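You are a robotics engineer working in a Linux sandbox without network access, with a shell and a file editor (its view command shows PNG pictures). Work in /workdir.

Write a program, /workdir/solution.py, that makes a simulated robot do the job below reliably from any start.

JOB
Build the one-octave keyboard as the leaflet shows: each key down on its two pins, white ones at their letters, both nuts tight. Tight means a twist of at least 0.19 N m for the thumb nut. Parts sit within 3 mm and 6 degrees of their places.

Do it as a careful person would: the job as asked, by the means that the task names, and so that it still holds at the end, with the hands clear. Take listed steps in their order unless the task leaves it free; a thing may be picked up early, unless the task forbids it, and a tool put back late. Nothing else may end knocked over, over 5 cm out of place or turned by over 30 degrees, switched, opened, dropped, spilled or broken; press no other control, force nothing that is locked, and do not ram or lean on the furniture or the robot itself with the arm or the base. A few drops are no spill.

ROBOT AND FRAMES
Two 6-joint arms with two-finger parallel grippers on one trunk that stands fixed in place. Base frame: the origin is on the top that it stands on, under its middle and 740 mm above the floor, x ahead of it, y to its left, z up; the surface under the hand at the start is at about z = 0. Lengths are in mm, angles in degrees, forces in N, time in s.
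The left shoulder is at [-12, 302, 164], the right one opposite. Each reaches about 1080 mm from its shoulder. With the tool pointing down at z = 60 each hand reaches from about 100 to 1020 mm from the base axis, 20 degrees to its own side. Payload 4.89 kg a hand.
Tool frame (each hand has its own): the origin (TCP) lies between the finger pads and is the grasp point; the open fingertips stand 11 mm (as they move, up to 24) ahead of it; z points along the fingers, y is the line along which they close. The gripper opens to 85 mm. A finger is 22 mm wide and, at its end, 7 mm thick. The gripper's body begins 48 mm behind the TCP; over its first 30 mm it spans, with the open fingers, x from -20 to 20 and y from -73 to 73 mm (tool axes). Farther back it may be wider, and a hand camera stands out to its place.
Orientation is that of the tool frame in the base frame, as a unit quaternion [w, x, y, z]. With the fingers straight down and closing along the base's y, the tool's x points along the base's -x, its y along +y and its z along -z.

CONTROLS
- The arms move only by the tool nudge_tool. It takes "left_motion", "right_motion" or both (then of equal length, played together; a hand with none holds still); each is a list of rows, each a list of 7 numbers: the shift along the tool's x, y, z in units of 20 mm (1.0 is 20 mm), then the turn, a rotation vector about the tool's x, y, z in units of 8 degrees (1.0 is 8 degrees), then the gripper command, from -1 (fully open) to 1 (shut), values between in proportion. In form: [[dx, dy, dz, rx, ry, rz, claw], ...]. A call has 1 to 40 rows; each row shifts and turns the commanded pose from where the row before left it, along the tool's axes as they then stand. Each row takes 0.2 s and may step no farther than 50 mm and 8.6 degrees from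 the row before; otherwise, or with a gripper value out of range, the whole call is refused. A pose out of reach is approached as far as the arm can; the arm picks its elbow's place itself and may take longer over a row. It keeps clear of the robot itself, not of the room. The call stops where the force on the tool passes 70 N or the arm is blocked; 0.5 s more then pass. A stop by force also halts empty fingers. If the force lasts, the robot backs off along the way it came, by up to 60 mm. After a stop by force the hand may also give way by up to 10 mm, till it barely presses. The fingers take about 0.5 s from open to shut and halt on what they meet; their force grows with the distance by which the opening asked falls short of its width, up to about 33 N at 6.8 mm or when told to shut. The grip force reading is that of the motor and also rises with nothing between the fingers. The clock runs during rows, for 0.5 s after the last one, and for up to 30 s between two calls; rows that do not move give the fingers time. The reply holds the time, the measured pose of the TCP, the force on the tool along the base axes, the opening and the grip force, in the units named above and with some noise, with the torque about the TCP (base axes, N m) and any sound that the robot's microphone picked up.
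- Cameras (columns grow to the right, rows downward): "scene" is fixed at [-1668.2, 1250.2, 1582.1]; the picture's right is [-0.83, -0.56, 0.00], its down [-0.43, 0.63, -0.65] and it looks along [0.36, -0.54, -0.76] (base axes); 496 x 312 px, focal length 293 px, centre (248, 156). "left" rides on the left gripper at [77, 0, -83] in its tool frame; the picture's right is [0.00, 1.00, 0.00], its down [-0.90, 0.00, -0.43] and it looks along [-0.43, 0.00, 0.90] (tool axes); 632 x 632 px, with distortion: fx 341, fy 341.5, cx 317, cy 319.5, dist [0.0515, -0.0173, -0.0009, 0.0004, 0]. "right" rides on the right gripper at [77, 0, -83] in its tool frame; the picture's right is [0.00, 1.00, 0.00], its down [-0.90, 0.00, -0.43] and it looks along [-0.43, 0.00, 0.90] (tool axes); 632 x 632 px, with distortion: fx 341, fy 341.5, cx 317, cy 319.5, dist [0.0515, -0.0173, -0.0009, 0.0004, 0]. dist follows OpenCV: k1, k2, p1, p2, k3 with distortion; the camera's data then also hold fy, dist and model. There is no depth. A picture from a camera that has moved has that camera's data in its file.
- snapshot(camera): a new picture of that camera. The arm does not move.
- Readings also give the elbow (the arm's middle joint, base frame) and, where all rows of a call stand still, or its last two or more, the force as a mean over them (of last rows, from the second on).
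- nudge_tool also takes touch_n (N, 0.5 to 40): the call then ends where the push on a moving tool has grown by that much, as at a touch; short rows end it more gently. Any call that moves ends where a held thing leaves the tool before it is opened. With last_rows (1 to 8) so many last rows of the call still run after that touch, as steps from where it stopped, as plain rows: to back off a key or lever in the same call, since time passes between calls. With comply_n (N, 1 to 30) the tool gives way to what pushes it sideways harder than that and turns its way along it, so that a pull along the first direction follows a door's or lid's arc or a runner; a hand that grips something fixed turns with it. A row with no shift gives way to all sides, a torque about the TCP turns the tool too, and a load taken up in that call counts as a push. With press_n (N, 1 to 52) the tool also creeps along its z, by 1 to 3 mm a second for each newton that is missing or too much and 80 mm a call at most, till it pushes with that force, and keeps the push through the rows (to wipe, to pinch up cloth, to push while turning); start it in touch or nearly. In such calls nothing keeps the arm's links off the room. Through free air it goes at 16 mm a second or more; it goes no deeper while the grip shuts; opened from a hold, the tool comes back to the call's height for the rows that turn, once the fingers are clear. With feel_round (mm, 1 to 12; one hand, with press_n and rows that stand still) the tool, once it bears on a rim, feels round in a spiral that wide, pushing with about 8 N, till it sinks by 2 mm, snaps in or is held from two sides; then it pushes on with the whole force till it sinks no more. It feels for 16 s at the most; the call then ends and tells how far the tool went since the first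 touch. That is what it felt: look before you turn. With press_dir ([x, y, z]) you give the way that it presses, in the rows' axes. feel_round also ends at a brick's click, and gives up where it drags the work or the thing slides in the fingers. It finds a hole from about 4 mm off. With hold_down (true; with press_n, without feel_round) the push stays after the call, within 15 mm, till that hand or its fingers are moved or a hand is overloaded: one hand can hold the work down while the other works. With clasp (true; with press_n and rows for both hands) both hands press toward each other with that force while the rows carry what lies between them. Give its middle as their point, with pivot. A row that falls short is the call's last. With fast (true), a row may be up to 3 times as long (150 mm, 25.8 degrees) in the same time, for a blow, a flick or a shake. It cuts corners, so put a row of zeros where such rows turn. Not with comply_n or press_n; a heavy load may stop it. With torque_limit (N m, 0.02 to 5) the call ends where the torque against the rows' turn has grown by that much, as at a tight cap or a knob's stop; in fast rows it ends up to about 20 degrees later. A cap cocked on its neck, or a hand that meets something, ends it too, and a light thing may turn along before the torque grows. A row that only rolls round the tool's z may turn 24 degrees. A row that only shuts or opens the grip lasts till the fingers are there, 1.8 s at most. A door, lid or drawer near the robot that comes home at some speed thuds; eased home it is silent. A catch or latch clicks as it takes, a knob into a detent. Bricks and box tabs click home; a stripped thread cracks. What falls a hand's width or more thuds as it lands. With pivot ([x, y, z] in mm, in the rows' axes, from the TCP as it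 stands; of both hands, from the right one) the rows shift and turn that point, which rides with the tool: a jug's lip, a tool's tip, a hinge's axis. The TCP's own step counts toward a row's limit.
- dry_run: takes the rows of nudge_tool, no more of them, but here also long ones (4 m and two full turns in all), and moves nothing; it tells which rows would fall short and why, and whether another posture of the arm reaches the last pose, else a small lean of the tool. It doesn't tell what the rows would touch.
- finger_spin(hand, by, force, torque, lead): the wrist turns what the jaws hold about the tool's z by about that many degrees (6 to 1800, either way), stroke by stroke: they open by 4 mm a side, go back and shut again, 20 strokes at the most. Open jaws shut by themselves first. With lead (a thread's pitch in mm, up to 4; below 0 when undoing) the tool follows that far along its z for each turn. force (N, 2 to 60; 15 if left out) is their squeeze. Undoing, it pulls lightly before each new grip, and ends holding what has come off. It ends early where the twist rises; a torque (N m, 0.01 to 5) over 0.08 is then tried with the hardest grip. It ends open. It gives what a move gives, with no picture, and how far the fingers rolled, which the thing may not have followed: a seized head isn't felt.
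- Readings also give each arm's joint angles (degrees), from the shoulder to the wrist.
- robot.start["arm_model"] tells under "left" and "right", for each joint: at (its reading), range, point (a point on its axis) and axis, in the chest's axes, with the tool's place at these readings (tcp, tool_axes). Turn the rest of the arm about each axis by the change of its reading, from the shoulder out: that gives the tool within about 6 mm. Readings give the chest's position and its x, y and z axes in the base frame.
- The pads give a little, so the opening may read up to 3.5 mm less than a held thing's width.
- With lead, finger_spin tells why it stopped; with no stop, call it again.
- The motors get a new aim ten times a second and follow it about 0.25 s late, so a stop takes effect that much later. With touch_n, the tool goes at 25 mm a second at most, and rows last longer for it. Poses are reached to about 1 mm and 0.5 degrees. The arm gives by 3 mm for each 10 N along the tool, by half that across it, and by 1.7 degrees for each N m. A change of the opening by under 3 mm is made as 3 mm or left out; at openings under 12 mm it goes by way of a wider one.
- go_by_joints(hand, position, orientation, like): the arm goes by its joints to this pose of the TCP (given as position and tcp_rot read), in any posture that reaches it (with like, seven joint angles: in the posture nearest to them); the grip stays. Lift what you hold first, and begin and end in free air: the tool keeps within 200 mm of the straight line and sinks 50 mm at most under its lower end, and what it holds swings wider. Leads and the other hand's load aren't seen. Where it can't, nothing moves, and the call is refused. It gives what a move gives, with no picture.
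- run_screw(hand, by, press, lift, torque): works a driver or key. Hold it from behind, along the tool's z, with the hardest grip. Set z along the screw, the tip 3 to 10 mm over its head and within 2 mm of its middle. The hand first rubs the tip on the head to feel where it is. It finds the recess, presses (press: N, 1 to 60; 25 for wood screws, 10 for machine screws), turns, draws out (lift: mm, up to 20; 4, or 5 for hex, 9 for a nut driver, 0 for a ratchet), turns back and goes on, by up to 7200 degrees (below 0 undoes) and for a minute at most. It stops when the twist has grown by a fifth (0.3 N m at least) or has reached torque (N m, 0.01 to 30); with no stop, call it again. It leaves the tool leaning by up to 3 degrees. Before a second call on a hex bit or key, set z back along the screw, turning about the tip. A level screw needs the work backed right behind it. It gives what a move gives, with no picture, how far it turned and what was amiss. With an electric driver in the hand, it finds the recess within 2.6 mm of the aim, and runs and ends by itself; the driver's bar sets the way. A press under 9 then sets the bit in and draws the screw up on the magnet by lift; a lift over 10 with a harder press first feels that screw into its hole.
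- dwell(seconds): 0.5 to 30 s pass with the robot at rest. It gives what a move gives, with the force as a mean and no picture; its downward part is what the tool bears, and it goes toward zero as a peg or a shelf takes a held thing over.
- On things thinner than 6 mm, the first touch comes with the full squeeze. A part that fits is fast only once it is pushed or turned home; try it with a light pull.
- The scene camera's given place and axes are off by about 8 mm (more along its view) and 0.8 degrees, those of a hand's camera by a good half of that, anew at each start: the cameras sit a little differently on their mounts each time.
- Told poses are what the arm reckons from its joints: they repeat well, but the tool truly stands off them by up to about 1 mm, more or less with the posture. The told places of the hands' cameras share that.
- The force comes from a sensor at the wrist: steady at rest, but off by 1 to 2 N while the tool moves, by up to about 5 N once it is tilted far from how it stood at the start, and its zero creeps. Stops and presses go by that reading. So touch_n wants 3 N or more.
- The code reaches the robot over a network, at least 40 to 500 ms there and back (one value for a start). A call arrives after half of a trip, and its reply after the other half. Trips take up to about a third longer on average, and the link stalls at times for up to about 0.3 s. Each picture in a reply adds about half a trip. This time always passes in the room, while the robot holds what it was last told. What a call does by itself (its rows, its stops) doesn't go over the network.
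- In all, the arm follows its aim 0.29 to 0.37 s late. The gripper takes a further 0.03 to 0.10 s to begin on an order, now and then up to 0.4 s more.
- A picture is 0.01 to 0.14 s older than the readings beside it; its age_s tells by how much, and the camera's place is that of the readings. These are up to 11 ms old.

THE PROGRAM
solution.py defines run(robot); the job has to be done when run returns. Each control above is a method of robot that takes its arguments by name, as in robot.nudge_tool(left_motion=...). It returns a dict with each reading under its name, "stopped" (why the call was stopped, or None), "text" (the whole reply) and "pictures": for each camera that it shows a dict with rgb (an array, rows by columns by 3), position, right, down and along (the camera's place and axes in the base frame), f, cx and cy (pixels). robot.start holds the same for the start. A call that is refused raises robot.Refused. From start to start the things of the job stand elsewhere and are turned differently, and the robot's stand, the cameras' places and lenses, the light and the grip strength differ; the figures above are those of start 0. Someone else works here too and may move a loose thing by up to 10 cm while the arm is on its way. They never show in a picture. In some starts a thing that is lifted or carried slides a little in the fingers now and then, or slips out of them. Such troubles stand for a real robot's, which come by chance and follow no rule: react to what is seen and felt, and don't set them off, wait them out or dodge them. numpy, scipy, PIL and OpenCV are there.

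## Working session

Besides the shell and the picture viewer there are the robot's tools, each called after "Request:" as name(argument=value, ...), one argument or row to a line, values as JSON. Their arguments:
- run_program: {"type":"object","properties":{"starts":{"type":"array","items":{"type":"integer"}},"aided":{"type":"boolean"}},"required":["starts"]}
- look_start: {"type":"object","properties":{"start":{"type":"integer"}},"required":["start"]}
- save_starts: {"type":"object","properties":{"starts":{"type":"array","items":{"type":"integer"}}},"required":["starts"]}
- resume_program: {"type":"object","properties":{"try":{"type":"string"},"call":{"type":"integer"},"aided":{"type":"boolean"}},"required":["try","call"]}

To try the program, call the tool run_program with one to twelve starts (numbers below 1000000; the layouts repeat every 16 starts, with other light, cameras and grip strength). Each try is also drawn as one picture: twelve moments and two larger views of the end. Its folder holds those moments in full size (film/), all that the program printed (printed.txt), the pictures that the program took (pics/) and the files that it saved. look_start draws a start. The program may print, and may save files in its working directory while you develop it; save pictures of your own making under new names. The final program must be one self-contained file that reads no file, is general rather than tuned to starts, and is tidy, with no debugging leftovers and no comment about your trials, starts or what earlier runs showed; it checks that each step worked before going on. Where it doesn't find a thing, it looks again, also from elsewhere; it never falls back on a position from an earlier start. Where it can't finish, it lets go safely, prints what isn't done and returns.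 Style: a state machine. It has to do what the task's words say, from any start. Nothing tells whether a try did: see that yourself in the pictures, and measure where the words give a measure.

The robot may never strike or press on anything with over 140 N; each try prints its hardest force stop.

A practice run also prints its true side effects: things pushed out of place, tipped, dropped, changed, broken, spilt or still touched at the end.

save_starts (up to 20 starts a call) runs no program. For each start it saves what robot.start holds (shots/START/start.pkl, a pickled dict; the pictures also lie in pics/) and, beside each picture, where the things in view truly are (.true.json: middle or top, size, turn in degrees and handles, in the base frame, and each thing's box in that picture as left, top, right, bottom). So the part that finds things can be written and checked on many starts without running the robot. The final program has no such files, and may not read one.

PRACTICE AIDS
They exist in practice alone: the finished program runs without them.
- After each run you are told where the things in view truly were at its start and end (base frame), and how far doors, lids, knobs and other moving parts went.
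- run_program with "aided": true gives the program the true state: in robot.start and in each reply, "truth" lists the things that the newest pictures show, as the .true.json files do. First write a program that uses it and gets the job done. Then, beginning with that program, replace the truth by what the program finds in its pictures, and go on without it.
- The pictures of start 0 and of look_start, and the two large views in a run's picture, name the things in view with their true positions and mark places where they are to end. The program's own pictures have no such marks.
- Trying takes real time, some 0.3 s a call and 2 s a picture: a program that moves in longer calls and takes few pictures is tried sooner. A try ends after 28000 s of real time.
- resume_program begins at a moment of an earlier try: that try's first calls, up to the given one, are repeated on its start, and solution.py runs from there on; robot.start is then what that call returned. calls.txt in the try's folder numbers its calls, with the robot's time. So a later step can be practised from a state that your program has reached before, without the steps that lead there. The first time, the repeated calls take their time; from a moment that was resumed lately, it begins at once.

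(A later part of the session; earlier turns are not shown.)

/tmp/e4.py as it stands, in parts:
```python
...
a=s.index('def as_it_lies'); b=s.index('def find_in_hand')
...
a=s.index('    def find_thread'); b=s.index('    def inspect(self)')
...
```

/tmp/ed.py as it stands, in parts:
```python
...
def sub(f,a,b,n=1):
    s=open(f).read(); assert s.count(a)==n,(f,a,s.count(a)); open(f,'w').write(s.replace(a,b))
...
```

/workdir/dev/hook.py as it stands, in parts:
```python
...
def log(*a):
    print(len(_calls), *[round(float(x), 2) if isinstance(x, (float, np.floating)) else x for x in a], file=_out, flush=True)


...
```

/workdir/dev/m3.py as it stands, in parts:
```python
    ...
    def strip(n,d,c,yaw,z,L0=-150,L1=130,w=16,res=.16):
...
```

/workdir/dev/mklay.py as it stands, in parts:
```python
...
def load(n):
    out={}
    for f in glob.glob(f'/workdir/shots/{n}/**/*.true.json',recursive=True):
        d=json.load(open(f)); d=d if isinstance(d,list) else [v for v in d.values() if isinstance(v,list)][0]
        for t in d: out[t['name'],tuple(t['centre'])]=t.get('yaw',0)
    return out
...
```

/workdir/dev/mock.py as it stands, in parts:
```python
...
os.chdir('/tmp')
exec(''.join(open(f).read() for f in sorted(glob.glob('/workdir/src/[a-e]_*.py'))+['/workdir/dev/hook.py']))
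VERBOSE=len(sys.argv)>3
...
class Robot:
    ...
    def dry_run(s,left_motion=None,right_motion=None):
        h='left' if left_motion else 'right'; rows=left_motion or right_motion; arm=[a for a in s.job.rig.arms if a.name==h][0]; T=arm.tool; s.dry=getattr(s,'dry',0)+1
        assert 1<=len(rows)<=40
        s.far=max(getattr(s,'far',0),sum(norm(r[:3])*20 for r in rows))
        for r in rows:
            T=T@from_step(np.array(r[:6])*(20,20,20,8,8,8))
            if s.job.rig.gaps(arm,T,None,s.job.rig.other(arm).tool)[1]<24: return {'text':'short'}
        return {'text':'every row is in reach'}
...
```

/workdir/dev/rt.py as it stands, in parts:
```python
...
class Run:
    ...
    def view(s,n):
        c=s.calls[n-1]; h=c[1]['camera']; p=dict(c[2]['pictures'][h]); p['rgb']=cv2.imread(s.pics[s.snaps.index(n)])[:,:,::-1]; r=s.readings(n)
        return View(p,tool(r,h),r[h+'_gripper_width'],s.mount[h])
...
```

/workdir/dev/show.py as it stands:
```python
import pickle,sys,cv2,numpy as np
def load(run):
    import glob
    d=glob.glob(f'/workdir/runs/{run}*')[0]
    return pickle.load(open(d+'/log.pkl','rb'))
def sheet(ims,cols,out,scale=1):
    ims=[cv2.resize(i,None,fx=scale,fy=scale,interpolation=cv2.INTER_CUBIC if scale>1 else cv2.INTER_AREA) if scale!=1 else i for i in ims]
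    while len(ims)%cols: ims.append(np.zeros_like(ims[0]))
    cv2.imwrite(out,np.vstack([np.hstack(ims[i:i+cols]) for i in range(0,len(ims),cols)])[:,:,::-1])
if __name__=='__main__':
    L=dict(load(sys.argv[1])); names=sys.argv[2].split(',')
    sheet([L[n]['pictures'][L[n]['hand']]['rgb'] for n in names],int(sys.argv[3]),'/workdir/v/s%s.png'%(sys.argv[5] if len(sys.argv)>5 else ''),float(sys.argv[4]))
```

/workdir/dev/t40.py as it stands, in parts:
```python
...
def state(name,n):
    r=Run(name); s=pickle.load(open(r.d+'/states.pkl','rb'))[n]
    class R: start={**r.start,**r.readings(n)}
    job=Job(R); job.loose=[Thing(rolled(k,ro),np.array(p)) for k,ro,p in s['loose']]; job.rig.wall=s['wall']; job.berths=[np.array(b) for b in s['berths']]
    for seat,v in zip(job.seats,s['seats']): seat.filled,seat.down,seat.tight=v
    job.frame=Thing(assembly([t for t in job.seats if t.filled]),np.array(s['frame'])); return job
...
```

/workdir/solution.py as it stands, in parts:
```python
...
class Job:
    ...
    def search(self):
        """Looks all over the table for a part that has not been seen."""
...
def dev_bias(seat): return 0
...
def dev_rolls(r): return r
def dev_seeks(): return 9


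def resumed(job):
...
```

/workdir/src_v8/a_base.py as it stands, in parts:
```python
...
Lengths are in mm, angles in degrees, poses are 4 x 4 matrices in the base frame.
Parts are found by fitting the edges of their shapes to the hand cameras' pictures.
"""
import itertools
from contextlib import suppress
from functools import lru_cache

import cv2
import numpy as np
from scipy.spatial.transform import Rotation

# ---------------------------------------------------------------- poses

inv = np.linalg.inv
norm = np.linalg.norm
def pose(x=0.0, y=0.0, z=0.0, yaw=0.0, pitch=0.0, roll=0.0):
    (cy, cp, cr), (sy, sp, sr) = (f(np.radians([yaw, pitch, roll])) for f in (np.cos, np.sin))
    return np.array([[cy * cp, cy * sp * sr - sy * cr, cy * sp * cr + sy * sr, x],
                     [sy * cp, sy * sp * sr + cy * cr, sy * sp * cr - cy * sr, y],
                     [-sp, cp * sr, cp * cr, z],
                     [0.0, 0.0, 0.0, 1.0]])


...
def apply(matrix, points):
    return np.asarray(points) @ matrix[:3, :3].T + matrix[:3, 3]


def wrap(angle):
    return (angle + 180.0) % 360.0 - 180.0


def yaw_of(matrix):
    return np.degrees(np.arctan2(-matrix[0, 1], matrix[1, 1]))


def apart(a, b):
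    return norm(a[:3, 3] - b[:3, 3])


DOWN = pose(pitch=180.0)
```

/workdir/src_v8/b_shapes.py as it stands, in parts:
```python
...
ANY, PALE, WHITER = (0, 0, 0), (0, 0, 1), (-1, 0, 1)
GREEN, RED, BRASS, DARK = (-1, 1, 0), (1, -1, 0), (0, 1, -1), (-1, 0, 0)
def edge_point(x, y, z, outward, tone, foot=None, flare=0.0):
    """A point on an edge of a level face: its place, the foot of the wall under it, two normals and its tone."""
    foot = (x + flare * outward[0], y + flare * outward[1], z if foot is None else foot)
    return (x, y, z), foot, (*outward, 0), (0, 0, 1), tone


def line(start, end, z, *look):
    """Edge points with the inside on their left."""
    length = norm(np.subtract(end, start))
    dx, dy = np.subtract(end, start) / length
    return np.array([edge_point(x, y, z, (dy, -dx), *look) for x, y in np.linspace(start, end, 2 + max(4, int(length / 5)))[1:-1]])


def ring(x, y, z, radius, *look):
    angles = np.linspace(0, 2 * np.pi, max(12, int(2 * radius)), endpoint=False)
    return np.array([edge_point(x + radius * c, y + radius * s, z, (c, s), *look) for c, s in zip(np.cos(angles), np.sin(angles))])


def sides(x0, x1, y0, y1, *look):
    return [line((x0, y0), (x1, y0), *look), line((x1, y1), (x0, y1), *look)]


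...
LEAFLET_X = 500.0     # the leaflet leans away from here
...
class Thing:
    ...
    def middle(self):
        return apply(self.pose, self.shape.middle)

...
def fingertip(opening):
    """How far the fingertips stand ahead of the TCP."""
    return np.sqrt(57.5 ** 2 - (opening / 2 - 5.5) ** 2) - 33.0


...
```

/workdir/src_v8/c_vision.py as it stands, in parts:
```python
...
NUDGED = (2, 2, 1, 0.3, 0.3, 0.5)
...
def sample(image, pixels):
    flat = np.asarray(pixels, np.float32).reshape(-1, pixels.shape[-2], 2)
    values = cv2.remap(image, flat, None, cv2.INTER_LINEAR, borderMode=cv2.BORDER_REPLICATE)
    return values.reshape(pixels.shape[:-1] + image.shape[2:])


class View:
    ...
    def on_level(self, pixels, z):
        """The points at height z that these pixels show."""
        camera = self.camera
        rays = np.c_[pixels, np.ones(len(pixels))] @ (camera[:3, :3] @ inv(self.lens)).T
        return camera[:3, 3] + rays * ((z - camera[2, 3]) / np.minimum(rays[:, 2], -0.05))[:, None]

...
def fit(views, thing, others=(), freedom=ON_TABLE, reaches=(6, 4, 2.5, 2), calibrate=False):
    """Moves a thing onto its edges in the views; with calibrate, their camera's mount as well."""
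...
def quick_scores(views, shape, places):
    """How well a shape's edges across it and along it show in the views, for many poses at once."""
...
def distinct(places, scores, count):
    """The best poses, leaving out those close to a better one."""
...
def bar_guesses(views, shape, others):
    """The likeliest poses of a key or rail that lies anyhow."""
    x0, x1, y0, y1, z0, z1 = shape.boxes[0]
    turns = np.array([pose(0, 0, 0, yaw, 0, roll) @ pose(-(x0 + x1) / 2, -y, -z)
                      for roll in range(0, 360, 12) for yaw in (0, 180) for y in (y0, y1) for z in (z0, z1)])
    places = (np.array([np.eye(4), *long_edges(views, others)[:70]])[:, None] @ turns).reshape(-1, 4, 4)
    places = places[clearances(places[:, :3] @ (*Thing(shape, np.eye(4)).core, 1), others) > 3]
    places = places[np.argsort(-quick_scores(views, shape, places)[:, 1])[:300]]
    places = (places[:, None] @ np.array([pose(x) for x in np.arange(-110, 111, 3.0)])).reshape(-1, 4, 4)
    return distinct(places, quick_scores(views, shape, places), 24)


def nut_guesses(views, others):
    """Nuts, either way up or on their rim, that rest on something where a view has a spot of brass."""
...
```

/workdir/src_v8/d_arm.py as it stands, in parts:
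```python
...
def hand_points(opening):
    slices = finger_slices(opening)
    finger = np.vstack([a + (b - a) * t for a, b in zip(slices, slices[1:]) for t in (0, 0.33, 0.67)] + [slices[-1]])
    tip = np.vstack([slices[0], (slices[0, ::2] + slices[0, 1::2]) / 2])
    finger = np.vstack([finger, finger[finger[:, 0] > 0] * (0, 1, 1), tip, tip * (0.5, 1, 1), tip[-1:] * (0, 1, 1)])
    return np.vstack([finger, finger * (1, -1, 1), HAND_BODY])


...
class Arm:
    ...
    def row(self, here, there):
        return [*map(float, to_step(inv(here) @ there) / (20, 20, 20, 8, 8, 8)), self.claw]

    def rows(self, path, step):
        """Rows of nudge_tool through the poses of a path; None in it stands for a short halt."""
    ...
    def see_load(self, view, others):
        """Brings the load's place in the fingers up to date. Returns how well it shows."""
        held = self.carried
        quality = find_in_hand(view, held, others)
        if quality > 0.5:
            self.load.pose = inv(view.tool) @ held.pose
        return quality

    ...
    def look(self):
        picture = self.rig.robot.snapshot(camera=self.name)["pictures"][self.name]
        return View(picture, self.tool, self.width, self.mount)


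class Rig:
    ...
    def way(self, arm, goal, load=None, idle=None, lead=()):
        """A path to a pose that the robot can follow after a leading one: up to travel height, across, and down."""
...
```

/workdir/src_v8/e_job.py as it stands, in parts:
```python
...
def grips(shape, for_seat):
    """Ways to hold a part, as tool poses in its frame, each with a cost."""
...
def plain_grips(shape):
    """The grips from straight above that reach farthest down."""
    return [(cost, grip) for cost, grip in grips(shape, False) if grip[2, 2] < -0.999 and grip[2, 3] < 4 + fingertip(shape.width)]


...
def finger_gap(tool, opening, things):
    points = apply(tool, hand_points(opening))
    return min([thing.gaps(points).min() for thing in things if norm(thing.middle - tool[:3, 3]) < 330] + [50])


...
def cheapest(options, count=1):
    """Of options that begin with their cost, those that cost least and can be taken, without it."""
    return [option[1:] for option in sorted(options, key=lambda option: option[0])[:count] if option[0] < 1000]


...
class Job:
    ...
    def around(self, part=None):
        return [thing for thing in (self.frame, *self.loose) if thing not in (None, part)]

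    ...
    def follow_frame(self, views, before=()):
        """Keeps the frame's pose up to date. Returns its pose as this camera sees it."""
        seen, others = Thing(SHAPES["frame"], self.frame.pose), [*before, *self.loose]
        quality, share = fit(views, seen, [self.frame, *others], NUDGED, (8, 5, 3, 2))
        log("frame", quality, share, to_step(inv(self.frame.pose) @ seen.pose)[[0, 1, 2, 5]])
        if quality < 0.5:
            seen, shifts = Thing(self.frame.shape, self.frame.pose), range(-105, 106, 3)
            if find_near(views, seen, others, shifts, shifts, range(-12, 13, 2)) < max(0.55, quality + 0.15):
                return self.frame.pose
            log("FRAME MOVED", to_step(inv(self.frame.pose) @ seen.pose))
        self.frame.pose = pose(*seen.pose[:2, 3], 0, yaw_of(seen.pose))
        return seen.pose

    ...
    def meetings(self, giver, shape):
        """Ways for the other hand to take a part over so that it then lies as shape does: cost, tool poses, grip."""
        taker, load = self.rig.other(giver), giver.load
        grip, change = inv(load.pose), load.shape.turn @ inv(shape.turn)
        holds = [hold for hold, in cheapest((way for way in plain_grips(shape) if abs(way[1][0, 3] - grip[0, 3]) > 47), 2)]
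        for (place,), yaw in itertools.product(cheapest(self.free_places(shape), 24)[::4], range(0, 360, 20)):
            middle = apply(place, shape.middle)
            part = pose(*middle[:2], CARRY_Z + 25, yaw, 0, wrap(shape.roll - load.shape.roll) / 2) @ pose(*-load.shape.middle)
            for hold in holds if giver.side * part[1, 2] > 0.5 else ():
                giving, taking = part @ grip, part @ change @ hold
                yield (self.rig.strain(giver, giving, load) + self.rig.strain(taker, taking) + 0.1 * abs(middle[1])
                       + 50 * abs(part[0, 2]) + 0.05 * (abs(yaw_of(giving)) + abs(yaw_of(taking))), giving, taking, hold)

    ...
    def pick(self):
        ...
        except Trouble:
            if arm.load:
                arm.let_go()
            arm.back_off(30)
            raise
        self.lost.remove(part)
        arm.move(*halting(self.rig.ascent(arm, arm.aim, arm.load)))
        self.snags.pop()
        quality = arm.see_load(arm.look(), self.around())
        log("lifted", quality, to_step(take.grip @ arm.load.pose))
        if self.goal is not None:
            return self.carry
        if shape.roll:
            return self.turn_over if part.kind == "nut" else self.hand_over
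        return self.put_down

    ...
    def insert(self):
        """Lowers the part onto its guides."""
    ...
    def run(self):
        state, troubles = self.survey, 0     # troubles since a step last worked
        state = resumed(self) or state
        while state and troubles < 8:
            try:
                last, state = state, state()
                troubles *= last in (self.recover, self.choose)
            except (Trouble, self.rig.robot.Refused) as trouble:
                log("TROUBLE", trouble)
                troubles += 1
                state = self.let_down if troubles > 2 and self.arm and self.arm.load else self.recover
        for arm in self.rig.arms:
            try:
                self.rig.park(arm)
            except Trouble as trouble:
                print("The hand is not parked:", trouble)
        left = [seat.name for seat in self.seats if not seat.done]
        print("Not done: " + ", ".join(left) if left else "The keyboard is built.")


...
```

```bash
cd /workdir; python3 -m pyflakes --version; python3 -m pylint --version; python3 -m black --version; cat /tmp/ed.py; grep -n "log(\|dev_\|save_\|resumed" src/*.py | grep -v "np.log" | cut -c1-200; awk 'length>120' src/*.py | wc -l; awk 'length>130' src/*.py | wc -l; head -20 runs/022_start400/calls.txt; ls runs/022_start400 | head -20; cat dev/brief.py
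```

```text
import re
def sub(f,a,b,n=1):
    s=open(f).read(); assert s.count(a)==n,(f,a,s.count(a)); open(f,'w').write(s.replace(a,b))
J='/workdir/src/e_job.py'; A='/workdir/src/d_arm.py'; V='/workdir/src/c_vision.py'; B='/workdir/src/b_shapes.py'
src/d_arm.py:130:                log("stopped:", stopped)
src/d_arm.py:147:        log("rub", stopped, self.tool[:3, 3], self.rig.readings["text"][-200:] if options else "")
src/d_arm.py:159:            log("  miss", miss)
src/d_arm.py:173:        log("width", self.width)
src/d_arm.py:203:        if "short" in reply["text"]: log("dry", len(poses), reply["text"][:300])
src/e_job.py:172:        log("frame", quality, share, to_step(inv(self.frame.pose) @ seen.pose)[[0, 1, 2, 5]])
src/e_job.py:177:            log("FRAME MOVED", to_step(inv(self.frame.pose) @ seen.pose))
src/e_job.py:187:        log("scan", x, y, view.tool[:2, 3], [*map(int, self.rig.wall.values())], " ".join("%s(%d,%d)" % (p.kind, *p.middle[:2]) for p in self.loose))
src/e_job.py:192:        log("seek", kind, x, y); save_seek(self, kind, views)
src/e_job.py:198:                    log("gone", other.kind, other.middle)
src/e_job.py:204:                    log("flat", part.kind, part.middle)
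src/e_job.py:212:        log("found", part and (part.shape.roll, part.middle, to_step(part.pose)[3:]))
src/e_job.py:232:        log("calibrated", arm.name, quality, to_step(arm.mount), self.frame.pose[:3, 3], yaw_of(self.frame.pose))
src/e_job.py:328:            log("frame", quality, frame and frame.pose[:3, 3])
src/e_job.py:353:        log("=====", seat.name, self.rig.readings["time"]); save_state(self)
src/e_job.py:366:        for dx, dy in ((0, 0), (0, -140), (0, 140), (-130, 0), (110, 0))[:dev_seeks()]:
src/e_job.py:399:                    log("plan", self.arm.name, self.part.kind, self.part.middle, to_step(take.grip @ DOWN), goal is None, to_step(take.approach @ inv(take.grip))[3])
src/e_job.py:423:                log("drag", arm.name, start[:3, 3], to_step(inv(start) @ end))
src/e_job.py:444:        log("pre-grasp", quality, to_step(inv(before) @ part.pose)[[0, 1, 5]])
src/e_job.py:467:        log("lifted", quality, to_step(take.grip @ arm.load.pose))
src/e_job.py:478:        shapes = [rolled(giver.load.kind, new) for new in dev_rolls((90, 270) if roll == 180 else (0,))]
src/e_job.py:488:        log("meeting", giving[:3, 3], yaw_of(giving), yaw_of(taking), hold[0, 3])
src/e_job.py:491:            dev_look(taker)
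src/e_job.py:495:            log("forces", self.rig.readings["left_force"], self.rig.readings["right_force"])
src/e_job.py:518:        log("turn over", place[:3, 3], yaw_of(place))
src/e_job.py:524:            dev_look(arm)
src/e_job.py:529:            dev_look(arm)
src/e_job.py:550:                log("put down", shape.kind, shape.roll, apply(place, shape.middle), arm.tool[2, 3] - tool[2, 3])
src/e_job.py:560:        dev_drop(self)
src/e_job.py:564:        log("in hand", quality, slide, arm.width)
src/e_job.py:577:            shy = end @ pose(yaw=0.5 + dev_bias(seat))
src/e_job.py:588:        log("down", to_step(inv(end) @ arm.carried.pose), heights, quality, self.rig.readings[arm.name + "_force"], self.rig.readings[arm.name + "_ft_torque"])
src/e_job.py:606:        log("nut height", arm.tool[2, 3] - started + 8)
src/e_job.py:625:            if not seat.down or heights.max() > 1.5 or quality < 0.6: log("check", seat.name, quality, share, to_step(inv(place) @ part.pose), heights)
src/e_job.py:646:            log("press", seat.name, seat.high_spot)
src/e_job.py:668:            log({k: v for k, v in self.rig.readings.items() if k in ("stopped", "time", "fingers rolled", "strokes")}, arm.tool[:3, 3], arm.width)
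src/e_job.py:681:                log("DROPPED at", arm.tool[:3, 3], arm.width)
src/e_job.py:699:        state = resumed(self) or state
src/e_job.py:705:                log("TROUBLE", trouble)
49
11
1 1.2 s nudge_tool
2 1.3 s dry_run
3 4.7 s nudge_tool
4 4.8 s dry_run
5 5.0 s dry_run
6 7.4 s nudge_tool
7 7.5 s snapshot
8 8.5 s dry_run
9 10.9 s nudge_tool
10 11.1 s snapshot
11 11.4 s dry_run
12 14.3 s nudge_tool
13 14.5 s snapshot
14 14.7 s dry_run
15 17.7 s nudge_tool
16 17.9 s snapshot
17 18.1 s dry_run
18 21.1 s nudge_tool
19 21.3 s snapshot
20 21.9 s dry_run
calls.pkl
calls.txt
film
film.png
log.txt
pics
printed.txt
seeks.pkl
solution.py
states.pkl
import sys,glob,re
for d in sorted(glob.glob(f'/workdir/runs/{sys.argv[1]}*')):
    if len(sys.argv)>2 and d.split('start')[-1] not in sys.argv[2].split(','): continue
    print('##',d.split('/')[-1]); seat=''; out=[]
    for l in open(d+'/log.txt'):
        w=l.split()
        if len(w)<2: continue
        if w[1]=='=====': seat=' '.join(w[3:-1]); continue
        t=re.sub(r'\s+',' ',re.sub(r'(\d)\.\d*',r'\1',' '.join(w[1:]))).replace('array','')
        if w[1] in('TROUBLE','DROPPED','INJECT','flat','gone','drag','meeting','turn','press','FRAME','put','Traceback','rub') or (w[1]=='found' and w[2]!='None') or 'passed its limit' in l or 'blocked' in l:
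            if w[1]=='TROUBLE' and 'lost its load' in l: continue
            out.append((seat,w[0]+' '+t[:62]))
        elif w[1]=='found': out.append((seat,'-'))
        elif w[1]=='down' and float(re.search(r'\] \[(.*?)\]',l)[1].split()[-1])>9: out.append((seat,w[0]+' MISS'))
    last=None
    for s,t in out:
        print(('\n  ['+s+'] ' if s!=last else '; ')+t,end=''); last=s
    print()
python3.13: No module named pyflakes
python3.13: No module named pylint
python3.13: No module named black
```

```bash
cd /workdir; cat > dev/release.py <<'E'
"""Writes the tidy solution.py from src, and lists unused names and long lines."""
import re,glob,ast,sys,collections
out=[]
for l in ''.join(open(f).read() for f in sorted(glob.glob('/workdir/src/[a-e]_*.py'))).split('\n'):
    s=l.strip()
    if re.match(r'(log|dev_\w+|save_\w+)\(',s) or re.match(r'if .*: log\(',s) or 'resumed(self)' in s: continue
    l=l.replace('[:dev_seeks()]','').replace(' + dev_bias(seat)','')
    l=re.sub(r'dev_rolls(\(.*\))\]',r'\1]',l)
    out.append(l)
text='\n'.join(out).rstrip('\n')+'\n'
assert not re.search(r'(?<![\w.])log\(|dev_|save_|resumed|pickle|open\(',text)
tree=ast.parse(text)
loads=collections.Counter([n.id for n in ast.walk(tree) if isinstance(n,ast.Name) and isinstance(n.ctx,ast.Load)]+[n.attr for n in ast.walk(tree) if isinstance(n,ast.Attribute) and isinstance(n.ctx,ast.Load)])
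for n in ast.walk(tree):
    if isinstance(n,(ast.FunctionDef,ast.ClassDef)) and not loads[n.name] and not n.name.startswith('__'): print('unused def',n.name)
    if isinstance(n,ast.alias) and not loads[n.asname or n.name]: print('unused import',n.name)
    if isinstance(n,ast.Attribute) and isinstance(n.ctx,ast.Store) and not loads[n.attr]: print('unused attr',n.attr)
    if isinstance(n,ast.Name) and isinstance(n.ctx,ast.Store) and not loads[n.id] and n.id!='_': print('unused name',n.id,n.lineno)
    if isinstance(n,ast.FunctionDef):
        ld={m.id for m in ast.walk(n) if isinstance(m,ast.Name) and isinstance(m.ctx,ast.Load)}
        for v in {m.id for m in ast.walk(n) if isinstance(m,ast.Name) and isinstance(m.ctx,ast.Store)}|{a.arg for a in n.args.args}:
            if v not in ld and v not in('_','self'): print('unused local',n.name,v)
import builtins
defined={n.id for n in ast.walk(tree) if isinstance(n,ast.Name) and isinstance(n.ctx,ast.Store)}|{n.name for n in ast.walk(tree) if isinstance(n,(ast.FunctionDef,ast.ClassDef,ast.ExceptHandler))}|{n.arg for n in ast.walk(tree) if isinstance(n,ast.arg)}|{n.asname or n.name for n in ast.walk(tree) if isinstance(n,ast.alias)}|set(dir(builtins))
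for n in ast.walk(tree):
    if isinstance(n,ast.Name) and n.id not in defined: print('UNDEFINED',n.id,n.lineno)
for i,l in enumerate(text.split('\n'),1):
    if len(l)>120: print(i,len(l),l.strip() if len(sys.argv)>1 else '')
open('/workdir/solution.py','w').write(text); print(len(out),'lines')
E
python3 dev/release.py v
```

```text
unused local follow_frame share
75 131 return np.array([edge_point(x, y, z, (dy, -dx), *look) for x, y in np.linspace(start, end, 2 + max(4, int(length / 5)))[1:-1]])
80 131 return np.array([edge_point(x + radius * c, y + radius * s, z, (c, s), *look) for c, s in zip(np.cos(angles), np.sin(angles))])
144 121 return sides(0, 125, -half, half, 16, PALE) + [line((125, -half), (125, half), 16, PALE), ring(0, 0, 16, 2.35, DARK)]
182 126 [(96, 0, 11)], 18.0, 14, (ANY, GREEN), [(roll, (x, 0, z), 3.6) for x in (-96, 96) for roll, z in ((0, 11), (180, 0))])
189 124 [(100, 0, 14)], 22.0, 14, (RED,), [(roll, (x, 0, z), 3.65) for x in (-100, 100) for roll, z in ((0, 14), (180, 0))])
395 126 top, foot = (((p - eye) * shape.outward).sum(1) / ((eye - p) * shape.face).sum(1) for p in (shape.points, shape.feet))
586 124 bars = [support([view], new, others)[0] - 0.1 + 0.4 * ((old.kind == "key") - (new.kind == "key")) for new in rivals]
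601 125 keep = np.concatenate([some[::1 + len(some) // 70] for some in map(np.flatnonzero, (shape.crosswise, ~shape.crosswise))])
602 124 points, outward, face, tone = (np.float32(rows[keep]) for rows in (shape.points, shape.outward, shape.face, shape.tone))
613 125 change = np.where(tone.any(1), np.einsum("ijk,jk->ij", change, tone), abs(change) @ np.float32([0.3] * 3) - 0.05)
615 126 total, count = total + ((change / 0.15).clip(-0.3, 1) * seen) @ sorts, count + (0.7 * seen + 0.3 * facing) @ sorts
624 129 if len(chosen) < count and all(apart(place, other) > 7 or norm(place[:3, :3] - other[:3, :3]) > 0.5 for other in chosen):
632 129 found = [Thing(thing.shape, place) for place in [thing.pose, *distinct(places, quick_scores(views, thing.shape, places), 5)]]
651 128 segments = segments[(sample(view.free, segments[:, :1] * (1 - shares) + segments[:, 1:] * shares) > 0.5).mean(1) > 0.75]
666 124 unlike = (abs(flanks - flanks[views.index(view)]).mean(4).min(3).clip(0, 0.5) * seen).sum(2) / (seen.sum(2) + 1)
701 126 feet = np.vstack([view.on_level([pixel], z + shape.middle[2]) for z in range(0, 84, 4)]) - (0, 0, shape.middle[2])
705 133 nuts += [Thing(shape, place) for place in distinct(places, quick_scores(views, shape, places), 1 + 2 * (roll == 90))]
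723 128 if (part.shape.roll == 0 or kind == "nut") and part.pose[2, 2] > 0.995 and abs(part.middle[2] - part.shape.middle[2]) < 2.5:
731 131 guessed = nut_guesses(views, others) if kind == "nut" else [Thing(shape, place) for place in bar_guesses(views, shape, others)]
800 123 return [step for before, corner in zip(corners, corners[1:]) if apart(before, corner) > 0.1 for step in (corner, None)]
959 122 reply = self.rig.robot.dry_run(**{self.name + "_motion": [self.row(*pair) for pair in zip(poses, poses[1:])]})
1036 122 cost = far + 3 * max(self.strain(arm, step, load, idle) for step in [*slide, *np.linspace(aside, top, 4)[1:]])
1191 124 grip = pose(x, 0, height + 5 * sink, turn, tilt) @ pose(-6 * np.sign(tilt * sink), 0, fingertip(shape.width)) @ DOWN
1198 130 return [(cost, grip) for cost, grip in grips(shape, False) if grip[2, 2] < -0.999 and grip[2, 3] < 4 + fingertip(shape.width)]
1210 127 self.depth = part.shape.height - apply(self.approach, tips)[:, 2].reshape(2, 2).min(1).max()     # of the higher finger
1278 128 return sum(part.kind == kind for part in self.loose) < sum(seat.kind == kind and not seat.filled for seat in self.seats)
1359 125 """Ways to take a part up, each with its cost. Where room is short, the fingers open less or the hand leans aside."""
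1367 125 gap = min(finger_gap(tool, take.opening, others), 4 * apply(tool, hand_points(take.opening))[:, 2].min() - 4)
1385 124 for move in itertools.product((-70, -40, -18, 0, 18, 40, 70), (-25, -16, -8, 0, 8, 16, 25), [0], (-6, -3, 0, 3, 6)):
1386 128 half, whole = (Thing(shape, level @ pose(*np.multiply(move, share)) @ inv(level) @ part.pose) for share in (0.5, 1))
1387 121 inside = apply(whole.pose, shape.hull)[:, 0].max() < max(LEAFLET_X, apply(part.pose, shape.hull)[:, 0].max())
1391 125 yield (20 * max(0, 6 - max(gaps)) + 8 * max(0, 2 - room_round(whole, others)) + np.abs(move) @ (0.5, 1, 0, 3)
1404 123 yield cost + self.rig.strain(arm, end) + 0.1 * norm(end[:3, 3] - arm.base) + 0.05 * turning, take, goal
1423 121 yield (3 * max(0, 35 - room) + 20 * max(0, 13 - room) + 0.1 * abs(yaw_of(place)) + 0.1 * abs(berth[1, 3])
1430 123 holds = [hold for hold, in cheapest((way for way in plain_grips(shape) if abs(way[1][0, 3] - grip[0, 3]) > 47), 2)]
1433 126 part = pose(*middle[:2], CARRY_Z + 25, yaw, 0, wrap(shape.roll - load.shape.roll) / 2) @ pose(*-load.shape.middle)
1437 121 + 50 * abs(part[0, 2]) + 0.05 * (abs(yaw_of(giving)) + abs(yaw_of(taking))), giving, taking, hold)
1461 121 self.berths += [pose(self.frame.middle[0] + dx, y) for dx in (0, -30) for y in np.arange(min(ys), max(ys), 12.0)]
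1527 142 tops = [(x + dx, side, box[5]) for box in shape.boxes for dx in (-11, 0, 11) for side in box[2:4] if box[0] < x + dx < box[1]]
1593 132 for giving, taking, hold, shape in cheapest(((*way, shape) for shape in shapes for way in self.meetings(giver, shape)), 10):
1613 122 """Lays down a nut that is not upright and turns it, from its back onto its rim and from there onto its collar."""
1634 121 arm.move(*(tool(place, 35, tilt, *hold) for tilt in range(50, -41, -15)), tool(place, laid + 10, -40, *hold))
1744 121 tools = [self.frame.pose @ seat.pose @ pose(x, y, height + top + fingertip(0), turn) @ DOWN for turn in (0, 180)]
1745 129 for arm, tool in cheapest((self.rig.strain(arm, tool) + 0.1 * apart(arm.tool, tool) + 0.1 * abs(yaw_of(tool)), arm, tool)
1815 lines
```

```bash
cd /workdir; cat > /tmp/e1.py <<'E'
import sys; sys.path.insert(0,'/tmp')
from ed import *
S='/workdir/src/a_base.py'
sub(S,'''Parts are found by fitting the edges of their shapes to the hand cameras' pictures.
"""''','''Parts are found by fitting the edges of their shapes to the hand cameras' pictures.

The states of Job:
    survey -> choose                                          finds the frame and the parts
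    choose -> plan -> pick -> carry -> insert -> inspect      once for each part
    insert -> find_thread -> spin -> inspect                  for the nuts
    search, locate                                            for a part that is not where it was thought to be
    drag, hand_over, turn_over, put_down                      for a part that is hemmed in or does not lie upright
    withdraw, press, tighten                                  for a part that is not yet home
    recover, let_down                                         after a step that did not work
"""''')
sub(B,'''    return np.array([edge_point(x, y, z, (dy, -dx), *look) for x, y in np.linspace(start, end, 2 + max(4, int(length / 5)))[1:-1]])''',
'''    points = np.linspace(start, end, 2 + max(4, int(length / 5)))[1:-1]
    return np.array([edge_point(x, y, z, (dy, -dx), *look) for x, y in points])''')
sub(B,'''    return np.array([edge_point(x + radius * c, y + radius * s, z, (c, s), *look) for c, s in zip(np.cos(angles), np.sin(angles))])''',
'''    return np.array([edge_point(x + radius * c, y + radius * s, z, (c, s), *look)
                     for c, s in zip(np.cos(angles), np.sin(angles))])''')
sub(B,'''    return sides(0, 125, -half, half, 16, PALE) + [line((125, -half), (125, half), 16, PALE), ring(0, 0, 16, 2.35, DARK)]''',
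'''    return [*sides(0, 125, -half, half, 16, PALE), line((125, -half), (125, half), 16, PALE),
            ring(0, 0, 16, 2.35, DARK)]''')
sub(B,'''(ANY, GREEN), [(roll''','''(ANY, GREEN),
        [(roll''')
sub(B,'''14, (RED,), [(roll''','''14, (RED,),
        [(roll''')
sub(V,'''        top, foot = (((p - eye) * shape.outward).sum(1) / ((eye - p) * shape.face).sum(1) for p in (shape.points, shape.feet))''',
'''        top, foot = (((p - eye) * shape.outward).sum(1) / ((eye - p) * shape.face).sum(1)
                     for p in (shape.points, shape.feet))''')
sub(V,'''(new.kind == "key")) for new in rivals]''','''(new.kind == "key"))
                for new in rivals]''')
sub(V,'''    keep = np.concatenate([some[::1 + len(some) // 70] for some in map(np.flatnonzero, (shape.crosswise, ~shape.crosswise))])
    points, outward, face, tone = (np.float32(rows[keep]) for rows in (shape.points, shape.outward, shape.face, shape.tone))''',
'''    groups = np.flatnonzero(shape.crosswise), np.flatnonzero(~shape.crosswise)
    keep = np.concatenate([group[::1 + len(group) // 70] for group in groups])
    points, outward, face, tone = np.float32([shape.points, shape.outward, shape.face, shape.tone])[:, keep]''')
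sub(V,'''np.einsum("ijk,jk->ij", change, tone), abs(change)''','''np.einsum("ijk,jk->ij", change, tone),
                              abs(change)''')
sub(V,'''            total, count = total + ((change / 0.15).clip(-0.3, 1) * seen) @ sorts, count + (0.7 * seen + 0.3 * facing) @ sorts''',
'''            total += ((change / 0.15).clip(-0.3, 1) * seen) @ sorts
            count += (0.7 * seen + 0.3 * facing) @ sorts''')
sub(V,'''> 0.5 for other in chosen):''','''> 0.5
                                       for other in chosen):''')
sub(V,'''    found = [Thing(thing.shape, place) for place in [thing.pose, *distinct(places, quick_scores(views, thing.shape, places), 5)]]''',
'''    places = [thing.pose, *distinct(places, quick_scores(views, thing.shape, places), 5)]
    found = [Thing(thing.shape, place) for place in places]''')
sub(V,'''        segments = segments[(sample(view.free, segments[:, :1] * (1 - shares) + segments[:, 1:] * shares) > 0.5).mean(1) > 0.75]''',
'''        free = sample(view.free, segments[:, :1] * (1 - shares) + segments[:, 1:] * shares) > 0.5
        segments = segments[free.mean(1) > 0.75]''')
sub(V,'''            unlike = (abs(flanks - flanks[views.index(view)]).mean(4).min(3).clip(0, 0.5) * seen).sum(2) / (seen.sum(2) + 1)''',
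'''            unlike = abs(flanks - flanks[views.index(view)]).mean(4).min(3).clip(0, 0.5)
            unlike = (unlike * seen).sum(2) / (seen.sum(2) + 1)''')
sub(V,'''            feet = np.vstack([view.on_level([pixel], z + shape.middle[2]) for z in range(0, 84, 4)]) - (0, 0, shape.middle[2])''',
'''            feet = np.vstack([view.on_level([pixel], z + shape.middle[2]) for z in range(0, 84, 4)])
            feet[:, 2] -= shape.middle[2]''')
sub(V,'''                nuts += [Thing(shape, place) for place in distinct(places, quick_scores(views, shape, places), 1 + 2 * (roll == 90))]''',
'''                places = distinct(places, quick_scores(views, shape, places), 3 if roll == 90 else 1)
                nuts += [Thing(shape, place) for place in places]''')
sub(V,'''    if (part.shape.roll == 0 or kind == "nut") and part.pose[2, 2] > 0.995 and abs(part.middle[2] - part.shape.middle[2]) < 2.5:''',
'''    on_table = part.pose[2, 2] > 0.995 and abs(part.middle[2] - part.shape.middle[2]) < 2.5
    if on_table and (part.shape.roll == 0 or kind == "nut"):''')
sub(V,'''    guessed = nut_guesses(views, others) if kind == "nut" else [Thing(shape, place) for place in bar_guesses(views, shape, others)]''',
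'''    guessed = nut_guesses(views, others) if kind == "nut" else bar_guesses(views, shape, others)''')
sub(V,'''    """The likeliest poses of a key or rail that lies anyhow."""''','''    """Keys or rails of this shape that lie anyhow along the views' long edges, the likeliest first."""''')
sub(V,'''    return distinct(places, quick_scores(views, shape, places), 24)''','''    return [Thing(shape, place) for place in distinct(places, quick_scores(views, shape, places), 24)]''')
sub(A,'''    return [step for before, corner in zip(corners, corners[1:]) if apart(before, corner) > 0.1 for step in (corner, None)]''',
'''    return [step for before, corner in zip(corners, corners[1:]) if apart(before, corner) > 0.1
            for step in (corner, None)]''')
sub(A,'''        try:
            reply = self.rig.robot.dry_run(**{self.name + "_motion": [self.row(*pair) for pair in zip(poses, poses[1:])]})''',
'''        rows = [self.row(*pair) for pair in zip(poses, poses[1:])]
        try:
            reply = self.rig.robot.dry_run(**{self.name + "_motion": rows})''')
sub(A,'''            cost = far + 3 * max(self.strain(arm, step, load, idle) for step in [*slide, *np.linspace(aside, top, 4)[1:]])''',
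'''            rise = np.linspace(aside, top, 4)[1:]
            cost = far + 3 * max(self.strain(arm, step, load, idle) for step in [*slide, *rise])''')
sub(J,'''        grip = pose(x, 0, height + 5 * sink, turn, tilt) @ pose(-6 * np.sign(tilt * sink), 0, fingertip(shape.width)) @ DOWN''',
'''        tips = pose(x, 0, height + 5 * sink, turn, tilt)
        grip = tips @ pose(-6 * np.sign(tilt * sink), 0, fingertip(shape.width)) @ DOWN''')
sub(J,'''in grips(shape, False) if grip[2, 2]''','''in grips(shape, False)
            if grip[2, 2]''')
sub(J,'''        self.depth = part.shape.height - apply(self.approach, tips)[:, 2].reshape(2, 2).min(1).max()     # of the higher finger''',
'''        higher_tip = apply(self.approach, tips)[:, 2].reshape(2, 2).min(1).max()
        self.depth = part.shape.height - higher_tip''')
sub(J,'''        return sum(part.kind == kind for part in self.loose) < sum(seat.kind == kind and not seat.filled for seat in self.seats)''',
'''        needed = sum(seat.kind == kind and not seat.filled for seat in self.seats)
        return sum(part.kind == kind for part in self.loose) < needed''')
sub(J,'''"""Ways to take a part up, each with its cost. Where room is short, the fingers open less or the hand leans aside."""''',
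'''"""Ways to take a part up, each with its cost. Where room is short, the hand opens less or leans aside."""''')
sub(J,'''                gap = min(finger_gap(tool, take.opening, others), 4 * apply(tool, hand_points(take.opening))[:, 2].min() - 4)''',
'''                lowest = apply(tool, hand_points(take.opening))[:, 2].min()
                gap = min(finger_gap(tool, take.opening, others), 4 * lowest - 4)''')
sub(J,'''        for move in itertools.product((-70, -40, -18, 0, 18, 40, 70), (-25, -16, -8, 0, 8, 16, 25), [0], (-6, -3, 0, 3, 6)):
            half, whole = (Thing(shape, level @ pose(*np.multiply(move, share)) @ inv(level) @ part.pose) for share in (0.5, 1))
            inside = apply(whole.pose, shape.hull)[:, 0].max() < max(LEAFLET_X, apply(part.pose, shape.hull)[:, 0].max())
''','''        farthest = max(LEAFLET_X, apply(part.pose, shape.hull)[:, 0].max())
        for move in itertools.product(*DRAGS):
            half, whole = (Thing(shape, level @ pose(*np.multiply(move, share)) @ inv(level) @ part.pose)
                           for share in (0.5, 1))
            inside = apply(whole.pose, shape.hull)[:, 0].max() < farthest
''')
sub(J,'''RUB = (''','''DRAGS = ((-70, -40, -18, 0, 18, 40, 70), (-25, -16, -8, 0, 8, 16, 25), (0,), (-6, -3, 0, 3, 6))     # x, y, z, yaw
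RUB = (''')
sub(J,''' + np.abs(move) @ (0.5, 1, 0, 3)
                       + min(strain''','''
                       + np.abs(move) @ (0.5, 1, 0, 3) + min(strain''')
sub(J,'''                    yield cost + self.rig.strain(arm, end) + 0.1 * norm(end[:3, 3] - arm.base) + 0.05 * turning, take, goal''',
'''                    extra = self.rig.strain(arm, end) + 0.1 * norm(end[:3, 3] - arm.base) + 0.05 * turning
                    yield cost + extra, take, goal''')
sub(J,''' + 0.1 * abs(berth[1, 3])
                       + 0.2''','''
                       + 0.1 * abs(berth[1, 3]) + 0.2''')
sub(J,'''        holds = [hold for hold, in cheapest((way for way in plain_grips(shape) if abs(way[1][0, 3] - grip[0, 3]) > 47), 2)]
''','''        holds = cheapest(((cost, hold) for cost, hold in plain_grips(shape) if abs(hold[0, 3] - grip[0, 3]) > 47), 2)
        half_roll = wrap(shape.roll - load.shape.roll) / 2
''')
sub(J,'''yaw, 0, wrap(shape.roll - load.shape.roll) / 2) @''','''yaw, 0, half_roll) @''')
sub(J,'''            for hold in holds if giver.side * part[1, 2] > 0.5 else ():
                giving, taking = part @ grip, part @ change @ hold
                yield (self.rig.strain(giver, giving, load) + self.rig.strain(taker, taking) + 0.1 * abs(middle[1])
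                       + 50 * abs(part[0, 2]) + 0.05 * (abs(yaw_of(giving)) + abs(yaw_of(taking))), giving, taking, hold)''',
'''            for hold, in holds if giver.side * part[1, 2] > 0.5 else ():
                giving, taking = part @ grip, part @ change @ hold
                strain = self.rig.strain(giver, giving, load) + self.rig.strain(taker, taking)
                turning = abs(yaw_of(giving)) + abs(yaw_of(taking))
                yield strain + 0.1 * abs(middle[1]) + 50 * abs(part[0, 2]) + 0.05 * turning, giving, taking, hold''')
sub(J,'''        self.berths += [pose(self.frame.middle[0] + dx, y) for dx in (0, -30) for y in np.arange(min(ys), max(ys), 12.0)]''',
'''        self.berths += [pose(self.frame.middle[0] + dx, y) for dx in (0, -30) for y in np.arange(min(ys), max(ys), 12)]''')
sub(J,'''for dx in (-11, 0, 11) for side in box[2:4] if box[0]''','''for dx in (-11, 0, 11) for side in box[2:4]
                        if box[0]''')
sub(J,'''        for giving, taking, hold, shape in cheapest(((*way, shape) for shape in shapes for way in self.meetings(giver, shape)), 10):''',
'''        ways = ((*way, shape) for shape in shapes for way in self.meetings(giver, shape))
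        for giving, taking, hold, shape in cheapest(ways, 10):''')
sub(J,'''"""Lays down a nut that is not upright and turns it, from its back onto its rim and from there onto its collar."""''',
'''"""Lays down a nut that is not upright and turns it: from its back onto its rim, from there onto its collar."""''')
sub(J,'''            arm.move(*(tool(place, 35, tilt, *hold) for tilt in range(50, -41, -15)), tool(place, laid + 10, -40, *hold))''',
'''            swing = [tool(place, 35, tilt, *hold) for tilt in range(50, -41, -15)]
            arm.move(*swing, tool(place, laid + 10, -40, *hold))''')
sub(J,'''        tools = [self.frame.pose @ seat.pose @ pose(x, y, height + top + fingertip(0), turn) @ DOWN for turn in (0, 180)]
        for arm, tool in cheapest((self.rig.strain(arm, tool) + 0.1 * apart(arm.tool, tool) + 0.1 * abs(yaw_of(tool)), arm, tool)
                                  for arm in self.rig.arms for tool in tools):''',
'''        spot = self.frame.pose @ seat.pose @ pose(x, y, height + top + fingertip(0))
        options = ((self.rig.strain(arm, tool) + 0.1 * apart(arm.tool, tool) + 0.1 * abs(yaw_of(tool)), arm, tool)
                   for arm in self.rig.arms for tool in (spot @ DOWN, spot @ pose(yaw=180) @ DOWN))
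        for arm, tool in cheapest(options):''')
sub(J,'''        quality, share = fit(views, seen, [self.frame, *others], NUDGED, (8, 5, 3, 2))
        log("frame", quality, share,''','''        quality, _ = fit(views, seen, [self.frame, *others], NUDGED, (8, 5, 3, 2))
        log("frame", quality, _,''')
sub(J,'''        quality = arm.see_load(arm.look(), self.around())
        log("lifted", quality, to_step''','''        arm.see_load(arm.look(), self.around())
        log("lifted", to_step''')
sub(J,'''            except (Trouble, self.rig.robot.Refused) as trouble:
                log("TROUBLE", trouble)
''','''            except Exception as trouble:     # whatever it is, the hands are to end empty and clear
                log("TROUBLE", trouble if isinstance(trouble, Trouble) else __import__("traceback").format_exc())
                print(f"The step {state.__name__} did not work: {trouble}")
''')
sub(J,'''            except Trouble as trouble:
                print("The hand is not parked:", trouble)''','''            except (Trouble, self.rig.robot.Refused) as trouble:
                print(f"The {arm.name} hand is not parked: {trouble}")''')
E
python3 /tmp/e1.py && python3 dev/release.py v; grep -n "bar_guesses" dev/*.py | head
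```

```text
1860 lines
```

```bash
cd /workdir; cat dev/rt.py; cat dev/t40.py | head -40; cat dev/t39.py | head -40
```

```text
import sys,pickle,glob,time,re,os
sys.path.insert(0,'/workdir/dev')
from show import sheet
exec(''.join(open(f).read() for f in sorted(glob.glob('/workdir/src/[a-e]_*.py'))))
np.set_printoptions(suppress=True,linewidth=200,precision=2)
log=lambda *a:None
def tool(rep,h):
    T=pose(*rep[h+'_position']); q=rep[h+'_tcp_rot']; T[:3,:3]=Rotation.from_quat([*q[1:],q[0]]).as_matrix(); return T
class Run:
    def __init__(s,name):
        s.d=f'/workdir/runs/{name}'; s.start,s.calls=pickle.load(open(s.d+'/calls.pkl','rb')); s.mount={'left':np.eye(4),'right':np.eye(4)}; s.frame={}
        s.log=open(s.d+'/log.txt').read()
        for h,m,f,y in re.findall(r'calibrated (\w+) \S+ \[(.*?)\] \[(.*?)\] (\S+)',s.log): s.mount[h]=from_step(np.array(m.split(),float)); s.frame[h]=pose(*map(float,f.split()),float(y))
        s.pics=sorted((f for f in glob.glob(s.d+'/pics/*.png') if not os.path.basename(f).startswith('000')),key=lambda f:int(os.path.basename(f).split('_')[0]))
        s.snaps=[i+1 for i,c in enumerate(s.calls) if c[0]=='snapshot']
    def readings(s,n):
        return next((c[2] for c in s.calls[:n][::-1] if 'time' in c[2] and 'left_position' in c[2]),s.start)
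    def view(s,n):
        c=s.calls[n-1]; h=c[1]['camera']; p=dict(c[2]['pictures'][h]); p['rgb']=cv2.imread(s.pics[s.snaps.index(n)])[:,:,::-1]; r=s.readings(n)
        return View(p,tool(r,h),r[h+'_gripper_width'],s.mount[h])
def draw(v,things,sc=1.,others=(),mask=True):
    im=v.rgb.astype(np.uint8).copy()
    if mask: im[v.free<.5]=im[v.free<.5]*.8+(0,0,40)
    im=cv2.resize(im,None,fx=sc,fy=sc,interpolation=cv2.INTER_CUBIC)
    for t in things:
        m=Match(v,t,[o for o in others if o is not t],2.5)
        if len(m.points):
            for u,ok in zip((v.project(apply(t.pose,m.points))+.5)*sc-.5,m.found&(abs(m.offset)<1.3)): cv2.circle(im,tuple(int(x*16) for x in u),16,(0,255,255) if ok else (255,0,255),-1,cv2.LINE_AA,4)
    return im
def truth(r,n,name=None,near=None):
    T=r.calls[n-1][2].get('truth') or []
    T=[t for t in T if (name is None or name in t['name'])]
    if near is not None: T=sorted(T,key=lambda t:norm(np.array(t['centre'])-near))[:1]
    return [(t['name'],t['centre'],t['yaw'],t['tilt'],t['foot_top_z']) for t in T]
if __name__=='__main__':
    r=Run(sys.argv[1]); ns=[int(a) for a in sys.argv[2].split(',')]
    sheet([draw(r.view(n),[],mask=False) for n in ns],min(3,len(ns)),'/workdir/v/s1.png',float(sys.argv[3]) if len(sys.argv)>3 else 1)
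import sys; sys.path.insert(0,'/workdir/dev')
from rt import *
import rt
def state(name,n):
    r=Run(name); s=pickle.load(open(r.d+'/states.pkl','rb'))[n]
    class R: start={**r.start,**r.readings(n)}
    job=Job(R); job.loose=[Thing(rolled(k,ro),np.array(p)) for k,ro,p in s['loose']]; job.rig.wall=s['wall']; job.berths=[np.array(b) for b in s['berths']]
    for seat,v in zip(job.seats,s['seats']): seat.filled,seat.down,seat.tight=v
    job.frame=Thing(assembly([t for t in job.seats if t.filled]),np.array(s['frame'])); return job
if __name__=='__main__':
  for name,n,kind in (('022_start403',1120,'nut'),('022_start403',302,'E'),('022_start404',230,'C'),('022_start404',356,'C'),('021_start311',374,'D')):
    job=state(name,n); D=next(p for p in job.loose if p.kind==kind); t=time.time()
    print(name,n,[(round(c),to_step(k.grip@DOWN),k.opening,round(to_step(k.approach @ inv(k.grip))[3])) for c,k in sorted(job.takes(D,False),key=lambda o:o[0])[:3]],time.time()-t); t=time.time()
    job.part=D; job.rig.reaches=lambda *a:True; rt.log=print; job.press_at=lambda *a:None; job.drag(); print(time.time()-t)
import sys; sys.path.insert(0,'/workdir/dev')
from rt import *
out=[]
for d in sorted(glob.glob('/workdir/runs/02[12]_*')):
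    name=d.split('/')[-1]; r=Run(name); L=r.log.splitlines(); S=pickle.load(open(r.d+'/states.pkl','rb'))
    for i,l in enumerate(L):
        if 'pre-grasp' in l and 'not where' not in L[i+1] and ('width' in L[i+1] or 'stopped' in L[i+1]):
            k=int(l.split()[0]); plan=[x for x in L[:i] if ' plan ' in x][-1]; h=plan.split()[2]; s=S[max(n for n in S if n<=k)]
            c=r.calls[k][2]; T=tool(c,h); met='stopped' in L[i+1]; w=c[h+'_gripper_width']
            if T[2,3]>45: continue
            things=[Thing(rolled(a,ro),np.array(p)) for a,ro,p in s['loose']]
            own=min(things,key=lambda t:t.gaps(apply(T,[(0,0,15)]))[0]); things.remove(own); things.append(Thing(SHAPES['frame'],np.array(s['frame'])))
            # free width beside the tool, at height 8
            pts=[(x,y,z) for x in (-11,0,11) for z in (fingertip(w)-2,) for y in np.arange(-40,40.1,.25)]
            P=apply(T,pts); P[:,2]=8; g=np.min([t.gaps(P) for t in things],0); ys=abs(np.array(pts)[:,1]); free=ys[g<0].min() if (g<0).any() else 40
            out.append((free-w/2,met,name,k,own.kind,w,T[2,3],min(things,key=lambda t:t.gaps(P).min()).kind))
for o in sorted(out)[:50]: print(o)
print(len(out))
```

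```bash
cd /workdir; (timeout 560 python3 dev/mock.py "[3,8]" "[1]" > /tmp/m1.txt 2>&1 &  FLIP=1 NOKEYS=1 timeout 560 python3 dev/mock.py "[13,5]" "[2]" > /tmp/m2.txt 2>&1; wait; cat /tmp/m1.txt /tmp/m2.txt) | cut -c1-400
```

```text
The step carry did not work: dropped
The step carry did not work: dropped
The step carry did not work: dropped
The step carry did not work: dropped
The step carry did not work: dropped
The step carry did not work: dropped
The step carry did not work: dropped
The step carry did not work: dropped
The keyboard is built.
 start 3 1 rows 3380 gaps [ -0.  48. -16.] cpu 112 drops 8 meet 9 drag 0 dry 332 0 1340 put ['sharp', 'sharp', 'sharp', 'D', 'D', 'E', 'E', 'stop', 'stop'] lean [] []
The step carry did not work: dropped
The step carry did not work: dropped
The step carry did not work: dropped
The step carry did not work: dropped
The step carry did not work: dropped
The step carry did not work: dropped
The step carry did not work: dropped
The step carry did not work: dropped
The step carry did not work: dropped
The keyboard is built.
 start 8 1 rows 3656 gaps [-7. 29.  4.] cpu 230 drops 9 meet 10 drag 2 dry 403 0 1320 put ['sharp', 'sharp', 'sharp', 'D', 'D', 'E', 'G', 'G', 'G', 'A', 'A'] lean [('E', '3.0')] []
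The keyboard is built.
 start 13 2 rows 997 gaps [10. 49. 25.] cpu 15 drops 0 meet 0 drag 0 dry 95 4 1432 put [] lean [] []
The keyboard is built.
 start 5 2 rows 989 gaps [ 8. 29. 44.] cpu 35 drops 0 meet 0 drag 0 dry 90 0 1471 put [] lean [] []
```

```bash
cd /workdir; cat > dev/t41.py <<'E'
import sys; sys.path.insert(0,'/workdir/dev')
from rt import *
old={}; exec(''.join(open(f).read() for f in sorted(glob.glob('/workdir/src_v8/[a-e]_*.py'))),old)
n=0
for d in sorted(glob.glob('/workdir/runs/022_*')):
    name=d.split('/')[-1]; r=Run(name)
    if not os.path.exists(d+'/seeks.pkl'): continue
    for s in pickle.load(open(d+'/seeks.pkl','rb'))[:1]:
        ns=[k for k in r.snaps if k<=s['call']][-3:]; views=[r.view(k) for k in ns]; res=[]
        for g in (globals(),old):
            known=[g['Thing'](g['SHAPES']['frame'],np.array(s['frame']))]+[g['Thing'](g['rolled'](k,ro),np.array(p)) for k,ro,p in s['loose']]
            known+=[g['Thing'](x.shape,np.array(s['frame'])@x.pose) for x,f in zip(g['leaflet_order'](),s['filled']) if f]
            p=g['find_stray'](views,s['kind'],known,[]); res.append(p and (p.shape.roll,p.middle))
        print(name,s['kind'],res,flush=True)
E
timeout 550 python3 dev/t41.py; python3 dev/release.py; python3 -c "import solution"; rm -rf __pycache__
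```

```text
022_start400 sharp [(0, array([338.82,  88.06,  14.35])), (0, array([338.82,  88.06,  14.35]))]
022_start401 nut [(90, array([303.5 ,  -1.23,  12.5 ])), (90, array([303.5 ,  -1.23,  12.5 ]))]
022_start402 sharp [(0, array([ 351.41, -121.89,   14.35])), (0, array([ 351.41, -121.89,   14.35]))]
022_start403 sharp [None, None]
022_start404 C [(0, array([ 327.2 , -224.88,   17.02])), (0, array([ 327.2 , -224.88,   17.02]))]
022_start405 D [(0, array([ 382.59, -586.33,    9.  ])), (0, array([ 382.59, -586.33,    9.  ]))]
022_start406 stop rail [(0, array([359.87, 322.85,   7.  ])), (0, array([359.87, 322.85,   7.  ]))]
022_start407 sharp [(0, array([ 442.45, -101.66,   14.35])), (0, array([ 442.45, -101.66,   14.35]))]
022_start408 sharp [(90, array([ 344.05, -108.99,    6.54])), (90, array([ 344.05, -108.99,    6.54]))]
022_start409 C [(0, array([ 226.02, -682.33,    9.  ])), (0, array([ 226.02, -682.33,    9.  ]))]
022_start412 sharp [(0, array([467.95,  57.39,  14.35])), (0, array([467.95,  57.39,  14.35]))]
022_start415 stop rail [(0, array([282.37,   0.33,   7.  ])), (0, array([282.37,   0.33,   7.  ]))]
1860 lines
```

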